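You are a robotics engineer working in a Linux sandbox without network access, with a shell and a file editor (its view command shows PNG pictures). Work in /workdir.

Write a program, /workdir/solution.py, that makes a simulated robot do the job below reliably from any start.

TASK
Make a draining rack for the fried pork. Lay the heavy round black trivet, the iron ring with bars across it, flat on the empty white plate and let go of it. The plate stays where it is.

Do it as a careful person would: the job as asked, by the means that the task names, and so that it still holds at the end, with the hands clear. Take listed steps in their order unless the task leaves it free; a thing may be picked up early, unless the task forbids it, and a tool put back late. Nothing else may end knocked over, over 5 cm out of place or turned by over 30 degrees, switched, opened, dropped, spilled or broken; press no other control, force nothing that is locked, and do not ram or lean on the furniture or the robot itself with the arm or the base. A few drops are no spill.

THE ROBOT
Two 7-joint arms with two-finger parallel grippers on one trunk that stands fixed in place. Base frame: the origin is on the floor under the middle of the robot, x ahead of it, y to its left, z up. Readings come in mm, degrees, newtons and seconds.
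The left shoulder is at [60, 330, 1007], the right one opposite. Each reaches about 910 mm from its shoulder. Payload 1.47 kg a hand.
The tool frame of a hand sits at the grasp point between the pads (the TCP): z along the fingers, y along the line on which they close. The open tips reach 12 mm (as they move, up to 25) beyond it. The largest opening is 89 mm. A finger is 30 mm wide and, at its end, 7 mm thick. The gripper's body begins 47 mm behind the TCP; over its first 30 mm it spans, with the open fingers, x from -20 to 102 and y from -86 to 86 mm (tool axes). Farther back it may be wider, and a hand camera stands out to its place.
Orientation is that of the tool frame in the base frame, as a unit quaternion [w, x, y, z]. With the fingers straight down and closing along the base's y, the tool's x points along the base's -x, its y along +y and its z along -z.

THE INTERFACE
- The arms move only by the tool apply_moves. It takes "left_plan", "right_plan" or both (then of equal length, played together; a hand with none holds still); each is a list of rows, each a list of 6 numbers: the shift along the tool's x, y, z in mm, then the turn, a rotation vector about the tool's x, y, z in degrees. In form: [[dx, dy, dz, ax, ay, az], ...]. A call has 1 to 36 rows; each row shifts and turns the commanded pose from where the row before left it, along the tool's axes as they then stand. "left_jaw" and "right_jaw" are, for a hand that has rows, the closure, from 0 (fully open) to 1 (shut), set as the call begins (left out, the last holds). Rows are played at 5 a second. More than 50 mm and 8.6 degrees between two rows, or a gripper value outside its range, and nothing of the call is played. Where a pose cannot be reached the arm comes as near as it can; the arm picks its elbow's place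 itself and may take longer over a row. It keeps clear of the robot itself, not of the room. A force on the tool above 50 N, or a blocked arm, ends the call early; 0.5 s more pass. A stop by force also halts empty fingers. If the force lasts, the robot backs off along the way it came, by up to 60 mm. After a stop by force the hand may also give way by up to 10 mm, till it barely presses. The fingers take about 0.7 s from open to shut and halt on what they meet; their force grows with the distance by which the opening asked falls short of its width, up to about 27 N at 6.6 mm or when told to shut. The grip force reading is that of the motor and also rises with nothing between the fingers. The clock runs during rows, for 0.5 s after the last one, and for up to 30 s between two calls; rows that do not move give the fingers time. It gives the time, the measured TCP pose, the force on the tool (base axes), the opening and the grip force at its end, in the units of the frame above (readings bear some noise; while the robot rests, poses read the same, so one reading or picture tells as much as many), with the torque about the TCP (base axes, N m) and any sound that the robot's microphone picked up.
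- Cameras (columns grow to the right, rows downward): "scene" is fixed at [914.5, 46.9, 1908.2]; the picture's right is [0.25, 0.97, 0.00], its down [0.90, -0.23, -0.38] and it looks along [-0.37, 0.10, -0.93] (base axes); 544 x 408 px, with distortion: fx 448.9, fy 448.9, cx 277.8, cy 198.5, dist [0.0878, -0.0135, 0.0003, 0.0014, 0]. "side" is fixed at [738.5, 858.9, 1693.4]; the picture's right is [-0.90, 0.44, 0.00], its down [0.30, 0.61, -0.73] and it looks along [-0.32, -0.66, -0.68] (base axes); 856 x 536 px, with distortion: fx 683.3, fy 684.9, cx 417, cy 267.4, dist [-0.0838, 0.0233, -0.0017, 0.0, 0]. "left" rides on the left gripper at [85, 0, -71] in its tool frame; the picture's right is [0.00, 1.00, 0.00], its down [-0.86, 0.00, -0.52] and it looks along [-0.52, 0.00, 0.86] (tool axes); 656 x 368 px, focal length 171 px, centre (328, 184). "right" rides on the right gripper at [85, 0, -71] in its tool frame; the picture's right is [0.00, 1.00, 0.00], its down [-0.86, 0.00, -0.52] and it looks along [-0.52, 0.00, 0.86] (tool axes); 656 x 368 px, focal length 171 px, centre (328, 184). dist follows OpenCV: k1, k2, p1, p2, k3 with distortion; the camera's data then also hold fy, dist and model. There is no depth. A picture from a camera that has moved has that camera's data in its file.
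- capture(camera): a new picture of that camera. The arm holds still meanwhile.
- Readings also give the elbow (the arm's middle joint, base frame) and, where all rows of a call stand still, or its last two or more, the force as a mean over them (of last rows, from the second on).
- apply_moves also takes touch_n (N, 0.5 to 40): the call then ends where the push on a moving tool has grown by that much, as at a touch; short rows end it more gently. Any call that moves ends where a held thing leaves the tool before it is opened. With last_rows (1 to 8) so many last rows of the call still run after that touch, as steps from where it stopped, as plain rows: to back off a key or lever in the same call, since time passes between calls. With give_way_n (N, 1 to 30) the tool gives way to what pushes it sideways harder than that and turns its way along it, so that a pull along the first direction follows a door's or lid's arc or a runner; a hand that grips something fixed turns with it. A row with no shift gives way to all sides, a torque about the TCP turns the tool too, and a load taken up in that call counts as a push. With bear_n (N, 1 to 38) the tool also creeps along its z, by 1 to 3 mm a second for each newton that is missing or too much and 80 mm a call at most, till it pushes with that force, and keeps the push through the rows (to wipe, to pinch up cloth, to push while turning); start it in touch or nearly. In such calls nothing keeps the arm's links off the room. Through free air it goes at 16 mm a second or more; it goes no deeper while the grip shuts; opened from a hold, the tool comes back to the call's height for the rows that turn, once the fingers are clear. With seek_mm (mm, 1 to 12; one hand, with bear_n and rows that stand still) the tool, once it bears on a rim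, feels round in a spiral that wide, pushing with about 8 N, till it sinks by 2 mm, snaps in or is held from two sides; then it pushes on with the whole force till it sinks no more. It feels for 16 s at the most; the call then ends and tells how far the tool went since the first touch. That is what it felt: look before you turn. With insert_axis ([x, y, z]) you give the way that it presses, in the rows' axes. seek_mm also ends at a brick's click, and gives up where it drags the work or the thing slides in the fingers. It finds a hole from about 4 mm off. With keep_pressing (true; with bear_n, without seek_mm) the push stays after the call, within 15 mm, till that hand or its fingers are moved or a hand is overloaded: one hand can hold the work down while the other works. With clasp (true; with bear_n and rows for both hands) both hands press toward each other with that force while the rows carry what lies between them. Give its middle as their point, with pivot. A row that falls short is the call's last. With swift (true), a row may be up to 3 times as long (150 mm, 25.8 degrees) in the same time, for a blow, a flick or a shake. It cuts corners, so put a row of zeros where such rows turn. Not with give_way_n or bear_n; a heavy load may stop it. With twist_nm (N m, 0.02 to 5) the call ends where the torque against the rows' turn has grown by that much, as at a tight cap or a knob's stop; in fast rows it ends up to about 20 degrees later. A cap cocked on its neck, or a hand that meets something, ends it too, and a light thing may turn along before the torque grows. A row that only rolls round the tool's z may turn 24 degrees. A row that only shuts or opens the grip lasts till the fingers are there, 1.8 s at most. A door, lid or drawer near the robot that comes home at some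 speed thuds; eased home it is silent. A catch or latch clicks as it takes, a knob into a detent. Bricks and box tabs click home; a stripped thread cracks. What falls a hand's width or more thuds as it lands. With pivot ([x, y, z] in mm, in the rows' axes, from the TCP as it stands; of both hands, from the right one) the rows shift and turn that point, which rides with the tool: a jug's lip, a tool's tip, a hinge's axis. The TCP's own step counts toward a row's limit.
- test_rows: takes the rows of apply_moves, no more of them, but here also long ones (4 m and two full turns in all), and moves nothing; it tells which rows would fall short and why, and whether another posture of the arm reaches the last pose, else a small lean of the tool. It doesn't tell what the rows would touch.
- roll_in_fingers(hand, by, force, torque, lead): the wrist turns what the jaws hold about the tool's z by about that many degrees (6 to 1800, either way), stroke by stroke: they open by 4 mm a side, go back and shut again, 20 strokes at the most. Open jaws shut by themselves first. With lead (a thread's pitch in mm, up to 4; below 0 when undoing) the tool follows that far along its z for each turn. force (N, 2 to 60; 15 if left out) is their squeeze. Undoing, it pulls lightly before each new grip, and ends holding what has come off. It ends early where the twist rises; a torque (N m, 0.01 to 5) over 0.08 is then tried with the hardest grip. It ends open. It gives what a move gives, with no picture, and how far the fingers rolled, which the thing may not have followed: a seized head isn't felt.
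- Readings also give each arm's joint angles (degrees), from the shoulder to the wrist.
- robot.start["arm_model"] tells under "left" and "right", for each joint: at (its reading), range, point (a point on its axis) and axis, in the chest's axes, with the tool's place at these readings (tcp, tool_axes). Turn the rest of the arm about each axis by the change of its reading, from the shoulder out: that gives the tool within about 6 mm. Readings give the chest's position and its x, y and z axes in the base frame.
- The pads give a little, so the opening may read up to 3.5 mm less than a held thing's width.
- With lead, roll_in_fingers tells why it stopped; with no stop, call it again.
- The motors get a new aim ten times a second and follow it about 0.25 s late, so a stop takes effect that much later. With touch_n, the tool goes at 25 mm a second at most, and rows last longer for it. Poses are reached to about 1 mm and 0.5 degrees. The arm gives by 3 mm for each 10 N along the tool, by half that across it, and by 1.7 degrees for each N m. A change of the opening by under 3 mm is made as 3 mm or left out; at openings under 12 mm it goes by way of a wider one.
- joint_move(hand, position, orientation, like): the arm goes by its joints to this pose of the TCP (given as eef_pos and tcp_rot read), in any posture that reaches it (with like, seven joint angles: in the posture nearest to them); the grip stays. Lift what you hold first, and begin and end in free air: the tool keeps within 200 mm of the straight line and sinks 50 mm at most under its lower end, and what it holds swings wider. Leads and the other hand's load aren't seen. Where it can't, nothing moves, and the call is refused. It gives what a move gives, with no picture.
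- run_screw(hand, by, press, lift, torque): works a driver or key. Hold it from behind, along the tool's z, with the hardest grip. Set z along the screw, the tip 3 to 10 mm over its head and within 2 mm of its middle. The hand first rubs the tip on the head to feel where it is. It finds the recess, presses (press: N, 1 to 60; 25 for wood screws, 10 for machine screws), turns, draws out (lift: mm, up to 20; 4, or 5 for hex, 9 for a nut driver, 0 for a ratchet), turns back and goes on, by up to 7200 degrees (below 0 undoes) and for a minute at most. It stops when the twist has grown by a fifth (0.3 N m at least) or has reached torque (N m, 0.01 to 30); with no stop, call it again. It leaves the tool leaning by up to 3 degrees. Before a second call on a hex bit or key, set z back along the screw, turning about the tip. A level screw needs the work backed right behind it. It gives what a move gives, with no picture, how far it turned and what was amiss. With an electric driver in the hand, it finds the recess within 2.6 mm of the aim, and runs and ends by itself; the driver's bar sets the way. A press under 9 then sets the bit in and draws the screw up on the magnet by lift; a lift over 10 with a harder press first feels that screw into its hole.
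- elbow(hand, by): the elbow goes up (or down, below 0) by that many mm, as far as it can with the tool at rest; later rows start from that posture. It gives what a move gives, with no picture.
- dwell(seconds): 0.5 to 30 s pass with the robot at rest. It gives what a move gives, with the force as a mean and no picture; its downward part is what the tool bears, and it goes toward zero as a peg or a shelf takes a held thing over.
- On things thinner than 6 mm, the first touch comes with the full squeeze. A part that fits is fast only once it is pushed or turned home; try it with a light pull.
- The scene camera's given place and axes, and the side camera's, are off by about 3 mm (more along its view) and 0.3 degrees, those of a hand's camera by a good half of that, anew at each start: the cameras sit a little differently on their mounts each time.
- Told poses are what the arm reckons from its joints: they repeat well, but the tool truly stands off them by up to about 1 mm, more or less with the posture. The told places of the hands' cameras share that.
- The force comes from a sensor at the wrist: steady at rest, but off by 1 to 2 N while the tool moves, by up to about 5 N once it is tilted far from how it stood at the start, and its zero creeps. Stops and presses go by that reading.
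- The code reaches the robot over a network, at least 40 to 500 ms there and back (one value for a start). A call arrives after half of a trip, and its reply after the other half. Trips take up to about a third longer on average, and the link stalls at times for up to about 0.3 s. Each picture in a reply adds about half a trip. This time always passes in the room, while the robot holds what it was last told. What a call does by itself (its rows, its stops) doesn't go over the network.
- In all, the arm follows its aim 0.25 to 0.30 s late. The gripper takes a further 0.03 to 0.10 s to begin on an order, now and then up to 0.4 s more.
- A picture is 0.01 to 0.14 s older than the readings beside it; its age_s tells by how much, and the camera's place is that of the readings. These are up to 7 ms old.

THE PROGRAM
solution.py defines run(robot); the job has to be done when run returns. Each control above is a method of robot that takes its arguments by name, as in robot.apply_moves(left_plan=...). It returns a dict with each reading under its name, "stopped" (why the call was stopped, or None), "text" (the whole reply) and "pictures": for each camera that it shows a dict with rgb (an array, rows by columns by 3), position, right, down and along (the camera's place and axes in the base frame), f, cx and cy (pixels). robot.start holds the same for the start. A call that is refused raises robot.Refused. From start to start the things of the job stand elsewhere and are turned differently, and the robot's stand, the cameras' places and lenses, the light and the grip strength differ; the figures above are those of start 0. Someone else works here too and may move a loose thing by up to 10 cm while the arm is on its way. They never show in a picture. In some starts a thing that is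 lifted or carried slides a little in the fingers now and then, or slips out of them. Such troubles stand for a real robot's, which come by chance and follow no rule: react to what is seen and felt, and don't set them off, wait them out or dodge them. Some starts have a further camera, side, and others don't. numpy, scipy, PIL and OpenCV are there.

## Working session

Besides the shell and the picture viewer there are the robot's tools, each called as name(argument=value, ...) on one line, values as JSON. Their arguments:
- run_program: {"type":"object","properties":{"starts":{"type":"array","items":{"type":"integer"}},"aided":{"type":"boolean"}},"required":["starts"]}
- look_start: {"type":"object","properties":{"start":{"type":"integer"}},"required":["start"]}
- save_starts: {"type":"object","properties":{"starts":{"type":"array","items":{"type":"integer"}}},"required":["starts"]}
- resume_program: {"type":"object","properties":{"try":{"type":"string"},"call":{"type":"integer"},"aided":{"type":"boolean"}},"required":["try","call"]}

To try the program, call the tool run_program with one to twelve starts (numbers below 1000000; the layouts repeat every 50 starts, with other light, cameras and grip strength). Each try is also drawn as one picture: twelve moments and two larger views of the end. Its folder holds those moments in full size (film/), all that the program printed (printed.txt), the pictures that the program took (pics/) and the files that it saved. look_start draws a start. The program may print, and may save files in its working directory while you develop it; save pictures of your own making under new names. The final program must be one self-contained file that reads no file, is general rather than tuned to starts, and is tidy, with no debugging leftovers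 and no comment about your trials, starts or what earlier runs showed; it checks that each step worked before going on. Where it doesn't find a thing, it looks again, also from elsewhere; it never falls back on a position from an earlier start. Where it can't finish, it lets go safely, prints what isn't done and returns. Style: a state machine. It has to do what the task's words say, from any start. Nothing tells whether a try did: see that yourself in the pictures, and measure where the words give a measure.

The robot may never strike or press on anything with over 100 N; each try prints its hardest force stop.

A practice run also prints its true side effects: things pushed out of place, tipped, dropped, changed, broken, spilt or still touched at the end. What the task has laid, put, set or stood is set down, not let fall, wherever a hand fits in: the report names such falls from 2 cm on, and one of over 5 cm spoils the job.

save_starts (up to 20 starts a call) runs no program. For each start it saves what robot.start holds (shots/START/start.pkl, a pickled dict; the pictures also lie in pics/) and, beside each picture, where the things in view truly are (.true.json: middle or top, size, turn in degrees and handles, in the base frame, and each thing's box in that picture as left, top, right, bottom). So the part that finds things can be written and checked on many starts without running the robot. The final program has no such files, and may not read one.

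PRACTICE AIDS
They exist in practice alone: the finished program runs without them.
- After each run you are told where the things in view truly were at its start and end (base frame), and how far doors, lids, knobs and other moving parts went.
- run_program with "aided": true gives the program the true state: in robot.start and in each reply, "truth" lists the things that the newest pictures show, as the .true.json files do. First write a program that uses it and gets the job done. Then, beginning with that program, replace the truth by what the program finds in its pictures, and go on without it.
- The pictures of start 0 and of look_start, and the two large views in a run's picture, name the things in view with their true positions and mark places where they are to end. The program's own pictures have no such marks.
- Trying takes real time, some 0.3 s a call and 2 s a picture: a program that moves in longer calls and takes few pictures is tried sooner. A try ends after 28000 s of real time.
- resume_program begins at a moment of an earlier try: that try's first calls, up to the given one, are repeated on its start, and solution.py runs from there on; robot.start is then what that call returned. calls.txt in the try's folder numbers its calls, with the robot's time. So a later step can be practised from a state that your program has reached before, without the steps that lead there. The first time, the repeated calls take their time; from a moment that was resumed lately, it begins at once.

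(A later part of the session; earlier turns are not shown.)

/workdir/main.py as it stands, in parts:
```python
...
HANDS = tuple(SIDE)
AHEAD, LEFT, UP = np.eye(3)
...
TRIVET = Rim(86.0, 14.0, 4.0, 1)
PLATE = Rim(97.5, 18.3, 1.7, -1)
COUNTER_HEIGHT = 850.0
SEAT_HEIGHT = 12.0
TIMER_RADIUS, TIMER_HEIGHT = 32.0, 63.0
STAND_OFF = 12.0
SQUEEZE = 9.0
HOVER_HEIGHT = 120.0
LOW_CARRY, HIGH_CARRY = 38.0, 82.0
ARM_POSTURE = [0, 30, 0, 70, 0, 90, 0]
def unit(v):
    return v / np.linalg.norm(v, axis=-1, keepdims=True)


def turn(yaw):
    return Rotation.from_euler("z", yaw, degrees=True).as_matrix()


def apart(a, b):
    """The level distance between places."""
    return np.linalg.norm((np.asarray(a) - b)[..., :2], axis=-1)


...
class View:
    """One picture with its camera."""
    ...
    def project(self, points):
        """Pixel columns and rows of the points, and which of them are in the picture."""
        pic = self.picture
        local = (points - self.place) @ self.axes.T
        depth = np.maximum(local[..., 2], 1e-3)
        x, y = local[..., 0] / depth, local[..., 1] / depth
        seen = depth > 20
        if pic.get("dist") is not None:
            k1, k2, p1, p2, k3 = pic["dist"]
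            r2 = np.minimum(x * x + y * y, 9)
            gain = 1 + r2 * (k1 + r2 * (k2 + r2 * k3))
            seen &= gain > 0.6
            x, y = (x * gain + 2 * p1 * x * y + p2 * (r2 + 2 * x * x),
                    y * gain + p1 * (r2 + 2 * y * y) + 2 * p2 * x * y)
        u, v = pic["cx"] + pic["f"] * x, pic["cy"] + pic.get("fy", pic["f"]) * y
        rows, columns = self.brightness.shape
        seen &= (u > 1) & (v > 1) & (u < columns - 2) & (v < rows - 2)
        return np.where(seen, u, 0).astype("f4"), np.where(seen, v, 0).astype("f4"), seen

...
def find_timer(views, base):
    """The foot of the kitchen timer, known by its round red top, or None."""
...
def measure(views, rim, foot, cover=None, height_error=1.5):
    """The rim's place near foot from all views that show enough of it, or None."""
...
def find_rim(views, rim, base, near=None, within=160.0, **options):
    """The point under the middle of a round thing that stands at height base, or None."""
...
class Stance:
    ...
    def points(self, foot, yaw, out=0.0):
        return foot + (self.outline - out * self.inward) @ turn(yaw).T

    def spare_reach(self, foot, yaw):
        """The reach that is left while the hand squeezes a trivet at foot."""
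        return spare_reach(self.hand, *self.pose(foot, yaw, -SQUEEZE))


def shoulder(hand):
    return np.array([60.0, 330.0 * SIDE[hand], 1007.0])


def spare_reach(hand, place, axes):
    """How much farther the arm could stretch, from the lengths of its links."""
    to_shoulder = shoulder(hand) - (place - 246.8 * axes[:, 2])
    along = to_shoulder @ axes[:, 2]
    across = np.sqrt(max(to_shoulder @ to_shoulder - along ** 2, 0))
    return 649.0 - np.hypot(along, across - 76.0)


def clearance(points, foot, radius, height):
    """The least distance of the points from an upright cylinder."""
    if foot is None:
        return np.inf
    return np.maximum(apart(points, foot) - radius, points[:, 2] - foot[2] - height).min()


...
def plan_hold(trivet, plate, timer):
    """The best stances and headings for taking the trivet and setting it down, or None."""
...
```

```bash
cd /workdir && python3 - <<'EOF'
s=open('main.py').read()
s=s.replace('''u, v = pic["cx"] + pic["f"] * x, pic["cy"] + pic.get("fy", pic["f"]) * y''','''u, v = pic["cx"] - 0.5 + pic["f"] * x, pic["cy"] - 0.5 + pic.get("fy", pic["f"]) * y''')
s+='''

def hover_pose(hand, place, axes):
    """The pose, drawn back toward the shoulder until the arm reaches it with ease."""
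    back = unit((shoulder(hand) - place) * [1, 1, 0])
    for _ in range(40):
        if spare_reach(hand, place, axes) > 25:
            break
        place = place + 5 * back
    return place, axes


def plan_route(stances, start, start_yaw, goal, goal_yaw, timer):
    """The places and headings of the carried trivet: low and round the timer, else over it."""
    count = int(max(apart(start, goal) / 12, abs(goal_yaw - start_yaw) / 1.5)) + 1
    shares = np.arange(1, count + 1) / count
    yaws = start_yaw + shares * (goal_yaw - start_yaw)
    straight = start + shares[:, None] * (goal - start)
    if timer is None:
        return list(zip(straight, yaws))
    berth = min(90 + TIMER_RADIUS + 25, apart(start, timer), apart(goal, timer))
    room = berth ** 2 - (straight[:, 1] - timer[1]) ** 2
    near = apart(straight, timer) < berth - 0.1
    low = straight.copy()
    low[near, 0] = timer[0] - np.sqrt(room[near])
    hands = np.vstack([s.points(foot, yaw) for s in stances.values() for foot, yaw in zip(low, yaws)])
    if (np.abs(low - straight).max() < 90
            and clearance(hands, timer, TIMER_RADIUS, TIMER_HEIGHT) > 8):
        return list(zip(low, yaws))
    rise = UP * (HIGH_CARRY - LOW_CARRY)
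    return [(start + rise, start_yaw), *zip(straight + rise, yaws), (goal, goal_yaw)]


# ---------------------------------------------------------------- moving

class Arms:
    """Both arms, moved by poses and shifts in the base frame."""

    def __init__(self, robot):
        self.robot = robot
        self.reading = robot.start
        self.aim = {hand: self.pose(hand) for hand in HANDS}
        self.tare()

    def pose(self, hand):
        w, x, y, z = self.reading[hand + "_tcp_rot"]
        return np.array(self.reading[hand + "_eef_pos"], float), Rotation.from_quat([x, y, z, w]).as_matrix()

    def tare(self):
        self.zero = {hand: np.array(self.reading[hand + "_wrist_force"]) for hand in HANDS}

    def force(self, hand):
        return np.array(self.reading[hand + "_wrist_force"]) - self.zero[hand]

    def swing(self, hand, place, axes):
        """Go to a pose through free air by the joints. Tells whether the arm went."""
        x, y, z, w = Rotation.from_matrix(axes).as_quat().tolist()
        try:
            self.reading = self.robot.joint_move(hand=hand, position=place.tolist(),
                                                 orientation=[w, x, y, z], like=ARM_POSTURE)
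        except self.robot.Refused:
            return False
        arrived = not self.reading["stopped"] and np.linalg.norm(self.pose(hand)[0] - place) < 5
        self.aim[hand] = (place, axes) if arrived else self.pose(hand)
        return arrived

    def follow(self, waypoints, step, **options):
        """Take the hands together through waypoints, each {hand: (place, axes)}, by rows of at
        most step. Tells whether they got through without a stop."""
        rows = {hand: [] for hand in waypoints[0]}
        for waypoint in waypoints:
            turns = {h: Rotation.from_matrix(self.aim[h][1].T @ waypoint[h][1]).as_rotvec(degrees=True)
                     for h in rows}
            count = int(max(max(np.linalg.norm(waypoint[h][0] - self.aim[h][0]) / step,
                                np.linalg.norm(turns[h]) / 6) for h in rows)) + 1
            for hand in rows:
                place, axes = self.aim[hand]
                for _ in range(count):
                    shift = axes.T @ (waypoint[hand][0] - place) / count
                    rows[hand].append(shift.tolist() + (turns[hand] / count).tolist())
                    axes = axes @ Rotation.from_rotvec(turns[hand] / count, degrees=True).as_matrix()
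                self.aim[hand] = waypoint[hand]
        for first in range(0, len(rows[hand]), 34):
            plans = {h + "_plan": rows[h][first:first + 34] + [[0] * 6] * 2 for h in rows}
            self.reading = self.robot.apply_moves(**plans, **options)
            if self.reading["stopped"]:
                self.aim.update({h: self.pose(h) for h in rows})
                return False
        return True

    def shift(self, shifts, step, **options):
        return self.follow([{h: (self.aim[h][0] + shift, self.aim[h][1]) for h, shift in shifts.items()}],
                           step, **options)

    def shift_both(self, shift, step, **options):
        return self.shift({hand: shift for hand in HANDS}, step, **options)

    def set_gaps(self, gaps):
        jaws = {h + "_jaw": float(np.clip(1 - (gap + 0.5) / 88.8, 0, 1)) for h, gap in gaps.items()}
        self.shift({hand: np.zeros(3) for hand in gaps}, 1, **jaws)


# ---------------------------------------------------------------- the job

class Job:
    """The state machine. Each state is a method that returns the next one, or None at the end."""

    MAX_ATTEMPTS = 8

    def __init__(self, robot):
        self.robot = robot
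        self.arms = Arms(robot)
        self.cameras = list(robot.start["pictures"])
        self.counter = COUNTER_HEIGHT
        self.trivet = self.plate = self.timer = self.hold = self.yaw = None
        self.attempts = 0

    def run(self):
        state = self.survey
        while state is not None:
            state = state()

    # Helpers.

    def look(self, cameras=None):
        return [View(name, self.robot.capture(camera=name)["pictures"][name])
                for name in cameras or self.cameras]

    def poses(self, foot, yaw, out=0.0):
        return {hand: stance.pose(foot, yaw, out) for hand, stance in self.hold.stances.items()}

    def inward(self, hand):
        return turn(self.yaw) @ self.hold.stances[hand].inward

    def squeeze(self):
        return np.mean([-self.arms.force(hand) @ self.inward(hand) for hand in HANDS])

    def load(self, hand):
        return -self.arms.force(hand)[2]

    def is_held(self):
        return min(map(self.load, HANDS)) > 1.0 and sum(map(self.load, HANDS)) > 3.8

    def close_in(self, distance):
        return self.arms.shift({hand: distance * self.inward(hand) for hand in HANDS}, 2)

    def firm_up(self, travel):
        """Bring the squeeze near its aim, closing in by travel at most."""
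        for _ in range(12):
            missing = SQUEEZE - self.squeeze()
            if abs(missing) < 1.5 or travel <= 0:
                break
            distance = np.clip(missing, -3, min(3, travel))
            self.close_in(distance)
            travel -= distance
        return self.squeeze() > SQUEEZE / 2

    def rise(self):
        """Take both hands up into free air."""
        poses = {}
        for hand in HANDS:
            place, axes = self.arms.aim[hand]
            height = max(place[2], self.counter + HOVER_HEIGHT + 35)
            poses[hand] = hover_pose(hand, np.append(place[:2], height), axes)
        self.arms.follow([poses], 20)

    def give_up(self, reason):
        print("Not done: " + reason)
        self.rise()

    # States.

    def survey(self):
        self.attempts += 1
        if self.attempts > self.MAX_ATTEMPTS:
            return self.give_up("the trivet could not be brought onto the plate.")
        views = self.look()
        self.trivet = find_rim(views, TRIVET, self.counter)
        self.plate = find_rim(views, PLATE, self.counter)
        self.timer = find_timer(views, self.counter)
        if self.trivet is None or self.plate is None:
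            return self.give_up("not found")
        self.trivet[2] = self.plate[2] = self.counter
        return self.approach

    def approach(self):
        self.hold = plan_hold(self.trivet, self.plate, self.timer)
        if self.hold is None:
            return self.give_up("no hold")
        self.yaw = self.hold.pick_yaw
        poses = self.poses(self.trivet + UP * HOVER_HEIGHT, self.yaw, STAND_OFF)
        waiting = list(HANDS)
        for hand in HANDS * 2:
            if hand in waiting and self.arms.swing(hand, *hover_pose(hand, *poses[hand])):
                waiting.remove(hand)
        if waiting:
            return self.give_up("no way")
        self.arms.set_gaps({hand: stance.gap for hand, stance in self.hold.stances.items()})
        return self.descend

    def sight_trivet(self, tolerance):
        """Look at the trivet again. Tells whether it is still within tolerance of its place."""
        seen = measure(self.look(HANDS), TRIVET, self.trivet)
        if seen is None or apart(seen, self.trivet) > tolerance:
            return False
        self.trivet[:2] = seen[:2]
        return True

    def descend(self):
        if not self.sight_trivet(12):
            return self.survey
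        above = [self.poses(self.trivet + UP * height, self.yaw, STAND_OFF) for height in (36, 10)]
        if not self.arms.follow(above, 5, touch_n=3):
            return self.back_off
        for hand, stance in self.hold.stances.items():
            touched = not self.arms.shift({hand: -22 * UP}, 2.5, touch_n=2)
            height = self.arms.pose(hand)[0][2] + 3 - stance.tcp[2]
            self.arms.shift({hand: 3 * UP}, 3)
            if not touched or height > self.counter + 7:
                return self.back_off
        return self.clasp

    def clasp(self):
        before = self.trivet.copy()
        if not self.sight_trivet(7):
            return self.back_off
        self.arms.shift_both(self.trivet - before, 3)
        self.arms.tare()
        if not self.close_in(STAND_OFF + 2) or not self.firm_up(20):
            return self.release
        return self.lift

    def lift(self):
        for height in (12, LOW_CARRY - 12):
            self.arms.shift_both(UP * height, 4)
            self.trivet[2] += height
            if not self.is_held() or not self.firm_up(5):
                return self.set_down
        return self.carry

    def move_trivet(self, route):
        """Carry the trivet along the route, feeling for it on the way."""
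        for first in range(0, len(route), 9):
            part = route[first:first + 9]
            waypoints = [{hand: (foot + turn(yaw - self.yaw) @ (place - self.trivet),
                                 turn(yaw - self.yaw) @ axes)
                          for hand, (place, axes) in self.arms.aim.items()} for foot, yaw in part]
            moved = self.arms.follow(waypoints, 15)
            self.trivet, self.yaw = part[-1][0].copy(), part[-1][1]
            if not (moved and self.is_held() and self.firm_up(5)):
                return False
        return True

    def carry(self):
        route = plan_route(self.hold.stances, self.trivet, self.yaw,
                           self.plate + UP * LOW_CARRY, self.hold.place_yaw, self.timer)
        return self.align if self.move_trivet(route) else self.set_down

    def align(self):
        views = self.look(HANDS)
        held = measure(views, TRIVET, self.trivet, height_error=5)
        if held is not None:
            self.trivet[:2] = held[:2]
        plate = measure(views, PLATE, self.plate, cover=self.trivet)
        if plate is None:
            return self.set_down
        self.plate[:2] = plate[:2]
        self.move_trivet([(self.plate + UP * LOW_CARRY, self.yaw)])
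        return self.set_down

    def set_down(self):
        self.arms.shift_both(-UP * (LOW_CARRY - SEAT_HEIGHT - 8), 3)
        for _ in range(16):
            loaded = [hand for hand in HANDS if self.load(hand) > 0.3]
            if not loaded:
                break
            self.arms.shift({hand: -1.5 * UP for hand in loaded}, 2)
        return self.release

    def release(self):
        self.close_in(-max(self.squeeze() - 2, 0))
        self.arms.shift({hand: 18 * (0.58 * UP - self.inward(hand)) for hand in HANDS}, 2)
        self.rise()
        return self.verify

    def back_off(self):
        self.rise()
        return self.survey

    def verify(self):
        self.look()


def run(robot):
    Job(robot).run()
'''
open('main.py','w').write(s)
EOF
cat > dbg.py <<'EOF'


# ======== practice wrapper
import pickle, sys
VERBOSE = __VERBOSE__
_run = run
class _Spy:
    def __init__(s, robot):
        s.r = robot; s.start = robot.start; s.Refused = robot.Refused; s.log = [('start', 'start', robot.start)]; s.state = ''; s.job = None; s.n = 0
    def truth(s, r):
        return ' '.join('%s%s t%s z%s' % (t['name'][:6], t['centre'], t.get('tilt'), t.get('foot_top_z')) for t in r.get('truth', []) if t['name'] in ('trivet', 'side plate'))
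    def __getattr__(s, name):
        f = getattr(s.r, name)
        def g(**k):
            s.n += 1
            try: r = f(**k)
            except s.r.Refused as e:
                print('   #%d REFUSED' % s.n, name, str(e)[:200]); raise
            s.log.append((s.state, name, r))
            if name == 'capture':
                if k['camera'] == 'right' and VERBOSE: print('      TRUE', s.truth(r))
            elif name != 'test_rows' and (VERBOSE > 1 or (r['stopped'] and 'as much as was asked' not in r['stopped']) or 'short' in r['text']):
                o = ''
                for h in HANDS:
                    F = np.array(r[h + '_wrist_force']) - s.job.arms.zero[h]
                    d = np.array(r[h + '_eef_pos']) - s.job.arms.aim[h][0]
                    o += ' | z%.1f d%s F%s g%.0f' % (r[h + '_eef_pos'][2], d.round(1), F.round(1), r[h + '_finger_gap'])
                print('   #%d' % s.n, name[:5], o, (r['stopped'] or '')[:60], 'SHORT ' + r['text'][r['text'].find('short') - 80:][:250] if 'short' in r['text'] else '')
                if VERBOSE > 2 and s.state in ('set_down', 'release'): print('      TRUE', s.truth(s.r.capture(camera='right')))
            return r
        return g
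def run(robot):
    np.set_printoptions(suppress=True, precision=1)
    spy = _Spy(robot); job = spy.job = Job(spy)
    def wrap(name):
        f = getattr(job, name)
        def g():
            spy.state = name; n0 = spy.n
            nxt = f()
            o = ''
            if name == 'approach' and job.hold: o = '%s %s %s' % ([(x.lean, x.rake) for x in job.hold.stances.values()], job.hold.pick_yaw, job.hold.place_yaw)
            if name in ('clasp', 'lift', 'carry', 'align', 'set_down'): o = 'sq %.1f load %.1f %.1f' % (job.squeeze(), job.load('left'), job.load('right'))
            if VERBOSE or name in ('survey', 'approach', 'carry', 'verify', 'back_off', 'slide', 'nudge'): print('%s #%d t%.0f' % (name, n0, job.arms.reading['time']), job.trivet, job.plate, o)
            return nxt
        setattr(job, name, g)
    for name in __STATES__:
        if hasattr(job, name): wrap(name)
    try: job.run()
    finally: pickle.dump(spy.log, open('log.pkl', 'wb'))
EOF
cat > mk.sh <<'EOF'
#!/bin/bash
# mk.sh VERBOSE [extra]
ST="('survey','search','approach','descend','clasp','lift','carry','align','set_down','release','back_off','verify','slide','nudge','put_back','finish')"
(cat main.py; [ -n "$2" ] && cat $2; sed "s/__VERBOSE__/$1/; s/__STATES__/$ST/" dbg.py) > solution.py
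python3 -c "import solution"
EOF
chmod +x mk.sh; ./mk.sh 3
```

```text
(no output)
```

run_program(starts=[18], aided=true)

```text
start 18: the program ran to its end; ended at 70 s after 47 calls; force stops 0; side effects: none; picture: runs/010_start18/film.png
truly, at the start (base frame, mm): trivet middle [646.0, 145.0, 859.0], turned 11.0 degrees; side plate middle [695.0, -172.0, 860.0], turned 144.0 degrees
truly, at the end (base frame, mm): trivet middle [697.0, -169.0, 875.0], turned 12.0 degrees; side plate middle [695.0, -172.0, 860.0], turned 143.0 degrees; induction plate heat dial middle [904.0, -320.0, 887.0], turned to 210.0 degrees (shut 210.0, open 0.0); dial middle [800.0, 250.0, 898.0], turned to 0.0 degrees (shut 0.0, open 355.0); pork belly slice middle [912.0, -529.0, 854.0]; kitchen timer middle [800.0, 250.0, 867.0], turned -90.0 degrees; small steel tray middle [945.0, -535.0, 861.0], turned -90.0 degrees; pork belly slice middle [939.0, -543.0, 859.0]; pork belly slice middle [945.0, -542.0, 854.0]; induction plate middle [1080.0, -240.0, 882.0], turned -90.0 degrees; frying pan middle [1100.0, -322.0, 954.0], turned -90.0 degrees; pork belly slice middle [978.0, -532.0, 854.0]
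truly, parts that move: dial turns from 0 (shut) to 355 (open) degrees: 0 at the start, 0 to 0 on the way, 0 at the end; induction plate heat dial turns from 210 (shut) to 0 (open) degrees: 210 at the start, 210 to 210 on the way, 210 at the end
 F[ 1.9 -8.8 -1.9] g30  
   #25 apply  | z919.2 d[ 0.7  7.3 -3.6] F[-1.8  9.2 -3.1] g30 | z920.4 d[ 2.1 -7.9 -2.3] F[ 1.6 -8.6 -2.1] g30  
   #26 apply  | z919.1 d[ 0.8  6.8 -3.7] F[-1.8  9.3 -2.8] g30 | z920.0 d[ 1.  -8.  -2.7] F[ 1.9 -8.9 -1.8] g30  
carry #23 t49 [ 694.9 -172.4  888. ] [ 694.9 -172.4  850. ] sq 9.2 load 2.8 1.8
      TRUE trivet[696.0, -173.0, 896.0] t2 z[884.0, 909.0] side p[695.0, -172.0, 860.0] t0 z[850.0, 870.0]
   #29 apply  | z919.6 d[ 1.5  7.  -3.2] F[-1.8  9.4 -3.3] g30 | z920.5 d[ 0.8 -8.2 -2.2] F[ 1.6 -8.6 -2. ] g30  
align #26 t52 [ 694.3 -170.4  888. ] [ 694.3 -170.4  850. ] sq 9.1 load 3.3 2.0
   #30 apply  | z900.9 d[ 1.7  6.9 -3.9] F[-1.7  8.9 -3.1] g30 | z902.3 d[ 1.  -8.3 -2.4] F[ 1.1 -8.6 -2.1] g30  
      TRUE trivet[699.0, -170.0, 879.0] t1 z[867.0, 890.0] side p[695.0, -172.0, 860.0] t0 z[850.0, 870.0]
   #31 apply  | z900.5 d[ 2.1  7.  -2.8] F[-1.8  9.4 -2. ] g30 | z900.9 d[ 1.1 -8.  -2.3] F[ 1.6 -9.3 -1.9] g30  
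      TRUE trivet[699.0, -170.0, 878.0] t1 z[867.0, 888.0] side p[695.0, -172.0, 860.0] t0 z[850.0, 870.0]
   #32 apply  | z900.3 d[ 1.5  7.1 -1.5] F[-1.5  9.  -1.2] g30 | z900.5 d[ 1.1 -8.2 -1.2] F[ 0.8 -8.6 -0.7] g30  
      TRUE trivet[699.0, -170.0, 877.0] t1 z[867.0, 887.0] side p[695.0, -172.0, 860.0] t0 z[850.0, 870.0]
   #33 apply  | z900.2 d[ 1.7  7.  -0.1] F[-3.2  9.6  0.5] g30 | z900.4 d[ 1.3 -8.3  0.2] F[ 0.3 -8.5  1.2] g30  
      TRUE trivet[699.0, -170.0, 877.0] t1 z[867.0, 887.0] side p[695.0, -172.0, 860.0] t0 z[850.0, 870.0]
set_down #29 t59 [ 694.3 -170.4  888. ] [ 694.3 -170.4  850. ] sq 9.2 load -0.5 -1.2
   #34 apply  | z899.8 d[-0.3  0.5 -0.5] F[-0.4  1.7 -2.7] g29 | z900.3 d[ 0.7 -1.6  0.1] F[-0.1 -2.5  1.3] g29  
      TRUE trivet[698.0, -170.0, 877.0] t1 z[867.0, 888.0] side p[695.0, -172.0, 860.0] t0 z[850.0, 870.0]
   #35 apply  | z910.7 d[-0.1  0.5 -0. ] F[ 0.4  0.2 -0.1] g29 | z909.6 d[-0.3 -0.3 -1. ] F[-0.5  0.3  0.6] g29  
      TRUE trivet[697.0, -169.0, 875.0] t1 z[864.0, 886.0] side p[695.0, -172.0, 860.0] t0 z[850.0, 870.0]
   #36 apply  | z1006.1 d[-0.2  0.5  1.1] F[-0.2 -0.2  0.1] g29 | z1004.0 d[-0.1  0.1 -1. ] F[-0.3  0.6  0.2] g29  
      TRUE trivet[697.0, -169.0, 875.0] t1 z[864.0, 886.0] side p[695.0, -172.0, 860.0] t0 z[850.0, 870.0]
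release #33 t68 [ 694.3 -170.4  888. ] [ 694.3 -170.4  850. ] 
      TRUE trivet[697.0, -169.0, 875.0] t1 z[864.0, 886.0] side p[695.0, -172.0, 860.0] t0 z[850.0, 870.0]
verify #36 t68 [ 694.3 -170.4  888. ] [ 694.3 -170.4  850. ]
```

```bash
cd /workdir && head -40 runs/010_start18/printed.txt | cut -c1-200
```

```text
      TRUE trivet[646.0, 145.0, 859.0] t0 z[850.0, 868.0] side p[695.0, -172.0, 860.0] t0 z[850.0, 870.0]
survey #0 t0 [646.5 146.1 850. ] [ 694.9 -172.4  850. ] 
   #5 joint  | z1004.3 d[ 193.4 -429.3  -21.4] F[ 0.4  0.3 -0.4] g89 | z1127.4 d[ 0.  -0.1  0. ] F[ 0.1 -0.2 -0.2] g89  
   #6 joint  | z1004.3 d[ 0.3 -0.3  0.4] F[ 0.3  0.4 -0.2] g89 | z1004.3 d[ 297.1  204.9 -123.1] F[ 0.1 -0.1 -0.1] g89  
   #7 apply  | z1004.2 d[ 0.3 -0.3  0.3] F[ 0.4  0.5 -0.2] g29 | z1004.1 d[0.1 0.1 0.2] F[ 0.  -0.3  0.2] g29  
approach #4 t12 [646.5 146.1 850. ] [ 694.9 -172.4  850. ] [(35, 0), (35, 0)] 5 5
      TRUE trivet[646.0, 145.0, 859.0] t0 z[850.0, 868.0] side p[695.0, -172.0, 860.0] t0 z[850.0, 870.0]
   #10 apply  | z895.4 d[0.4 0.  1.5] F[ 0.5  0.1 -0.2] g29 | z893.9 d[ 0.7  0.9 -0. ] F[ 0.1 -0.3  0. ] g29  
   #11 apply  | z881.8 d[0.7 0.1 9.9] F[0.1 0.5 0.4] g29 | z894.0 d[0.7 0.9 0.1] F[-0.1 -0.5  0.2] g29 stopped in row 7 (left hand): the force on the tool changed  
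   #12 apply  | z885.2 d[-0.2  0.1  0.4] F[0.5 0.4 0. ] g29 | z894.0 d[0.7 0.9 0.1] F[-0.3 -0.6  0.1] g29  
   #13 apply  | z885.2 d[-0.2  0.1  0.4] F[0.3 0.4 0. ] g29 | z881.7 d[0.7 0.6 9.8] F[-0.1 -0.6  0.4] g29 stopped in row 7 (right hand): the force on the tool changed 
   #14 apply  | z885.2 d[-0.2  0.1  0.4] F[ 0.5  0.4 -0.2] g29 | z884.8 d[-0.5  0.2  0.1] F[ 0.1 -0.5 -0.3] g29  
descend #7 t26 [645.9 146.3 850. ] [ 694.9 -172.4  850. ] 
      TRUE trivet[646.0, 145.0, 859.0] t0 z[850.0, 868.0] side p[695.0, -172.0, 860.0] t0 z[850.0, 870.0]
   #17 apply  | z885.2 d[ 0.3 -0.2  0.4] F[0.3 0.3 0.1] g29 | z884.8 d[ 0.1 -0.1  0.1] F[ 0.3 -0.6 -0.4] g29  
   #18 apply  | z884.3 d[-0.   2.1 -0.5] F[-0.6  3.  -0.9] g29 | z883.5 d[ 0.8 -2.3 -1.2] F[-0.2 -2.9 -0.8] g29  
   #19 apply  | z883.6 d[-0.3  3.9 -1.2] F[-0.5  5.2 -2.4] g30 | z883.3 d[ 1.6 -4.3 -1.4] F[ 0.7 -4.6 -0.7] g30  
   #20 apply  | z883.1 d[-0.   6.5 -1.7] F[-1.6  7.9 -2.9] g30 | z882.2 d[ 3.1 -5.8 -2.5] F[ 1.4 -7.2 -1.7] g30  
clasp #14 t34 [645.4 146.6 850. ] [ 694.9 -172.4  850. ] sq 7.7 load 2.9 1.7
   #21 apply  | z894.9 d[-0.4  6.4 -1.9] F[-1.4  7.4 -3.2] g30 | z893.4 d[ 1.9 -6.1 -3.3] F[ 1.2 -6.9 -2.4] g30  
   #22 apply  | z894.7 d[-0.1  8.4 -2.1] F[-1.6  8.6 -3. ] g30 | z893.7 d[ 3.2 -7.3 -3. ] F[ 1.7 -8.3 -2.1] g30  
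   #23 apply  | z920.1 d[-0.7  8.4 -2.7] F[-1.9  9.4 -3.1] g30 | z919.4 d[ 3.5 -6.9 -3.3] F[ 1.7 -8.8 -2.4] g30  
lift #20 t40 [645.4 146.6 888. ] [ 694.9 -172.4  850. ] sq 9.2 load 3.1 2.4
   #24 apply  | z919.7 d[ 0.4  7.5 -3.1] F[-1.7  9.  -3. ] g30 | z919.9 d[ 2.2 -8.1 -2.8] F[ 1.9 -8.8 -1.9] g30  
   #25 apply  | z919.2 d[ 0.7  7.3 -3.6] F[-1.8  9.2 -3.1] g30 | z920.4 d[ 2.1 -7.9 -2.3] F[ 1.6 -8.6 -2.1] g30  
   #26 apply  | z919.1 d[ 0.8  6.8 -3.7] F[-1.8  9.3 -2.8] g30 | z920.0 d[ 1.  -8.  -2.7] F[ 1.9 -8.9 -1.8] g30  
carry #23 t49 [ 694.9 -172.4  888. ] [ 694.9 -172.4  850. ] sq 9.2 load 2.8 1.8
      TRUE trivet[696.0, -173.0, 896.0] t2 z[884.0, 909.0] side p[695.0, -172.0, 860.0] t0 z[850.0, 870.0]
   #29 apply  | z919.6 d[ 1.5  7.  -3.2] F[-1.8  9.4 -3.3] g30 | z920.5 d[ 0.8 -8.2 -2.2] F[ 1.6 -8.6 -2. ] g30  
align #26 t52 [ 694.3 -170.4  888. ] [ 694.3 -170.4  850. ] sq 9.1 load 3.3 2.0
   #30 apply  | z900.9 d[ 1.7  6.9 -3.9] F[-1.7  8.9 -3.1] g30 | z902.3 d[ 1.  -8.3 -2.4] F[ 1.1 -8.6 -2.1] g30  
      TRUE trivet[699.0, -170.0, 879.0] t1 z[867.0, 890.0] side p[695.0, -172.0, 860.0] t0 z[850.0, 870.0]
   #31 apply  | z900.5 d[ 2.1  7.  -2.8] F[-1.8  9.4 -2. ] g30 | z900.9 d[ 1.1 -8.  -2.3] F[ 1.6 -9.3 -1.9] g30  
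      TRUE trivet[699.0, -170.0, 878.0] t1 z[867.0, 888.0] side p[695.0, -172.0, 860.0] t0 z[850.0, 870.0]
   #32 apply  | z900.3 d[ 1.5  7.1 -1.5] F[-1.5  9.  -1.2] g30 | z900.5 d[ 1.1 -8.2 -1.2] F[ 0.8 -8.6 -0.7] g30  
      TRUE trivet[699.0, -170.0, 877.0] t1 z[867.0, 887.0] side p[695.0, -172.0, 860.0] t0 z[850.0, 870.0]
   #33 apply  | z900.2 d[ 1.7  7.  -0.1] F[-3.2  9.6  0.5] g30 | z900.4 d[ 1.3 -8.3  0.2] F[ 0.3 -8.5  1.2] g30  
      TRUE trivet[699.0, -170.0, 877.0] t1 z[867.0, 887.0] side p[695.0, -172.0, 860.0] t0 z[850.0, 870.0]
set_down #29 t59 [ 694.3 -170.4  888. ] [ 694.3 -170.4  850. ] sq 9.2 load -0.5 -1.2
   #34 apply  | z899.8 d[-0.3  0.5 -0.5] F[-0.4  1.7 -2.7] g29 | z900.3 d[ 0.7 -1.6  0.1] F[-0.1 -2.5  1.3] g29  
```

View /workdir/runs/010_start18/film.png

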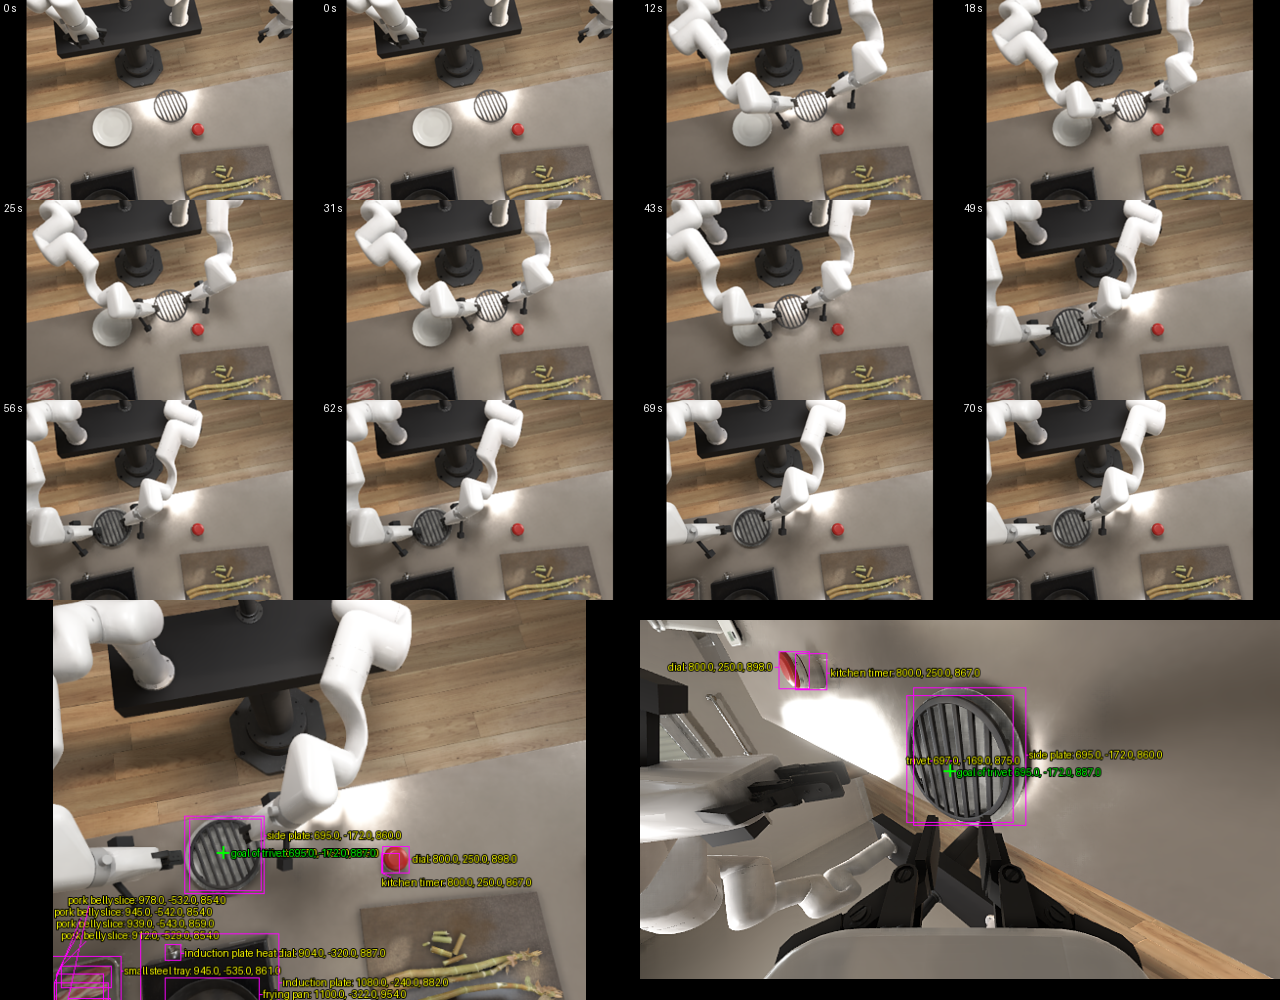

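```bash
cd /workdir && sed -i 's/^SEAT_HEIGHT = 12.0/SEAT_HEIGHT = 16.0/; s/^LOW_CARRY, HIGH_CARRY = 38.0/LOW_CARRY, HIGH_CARRY = 36.0/' main.py && ./mk.sh 1
```

```text
(no output)
```

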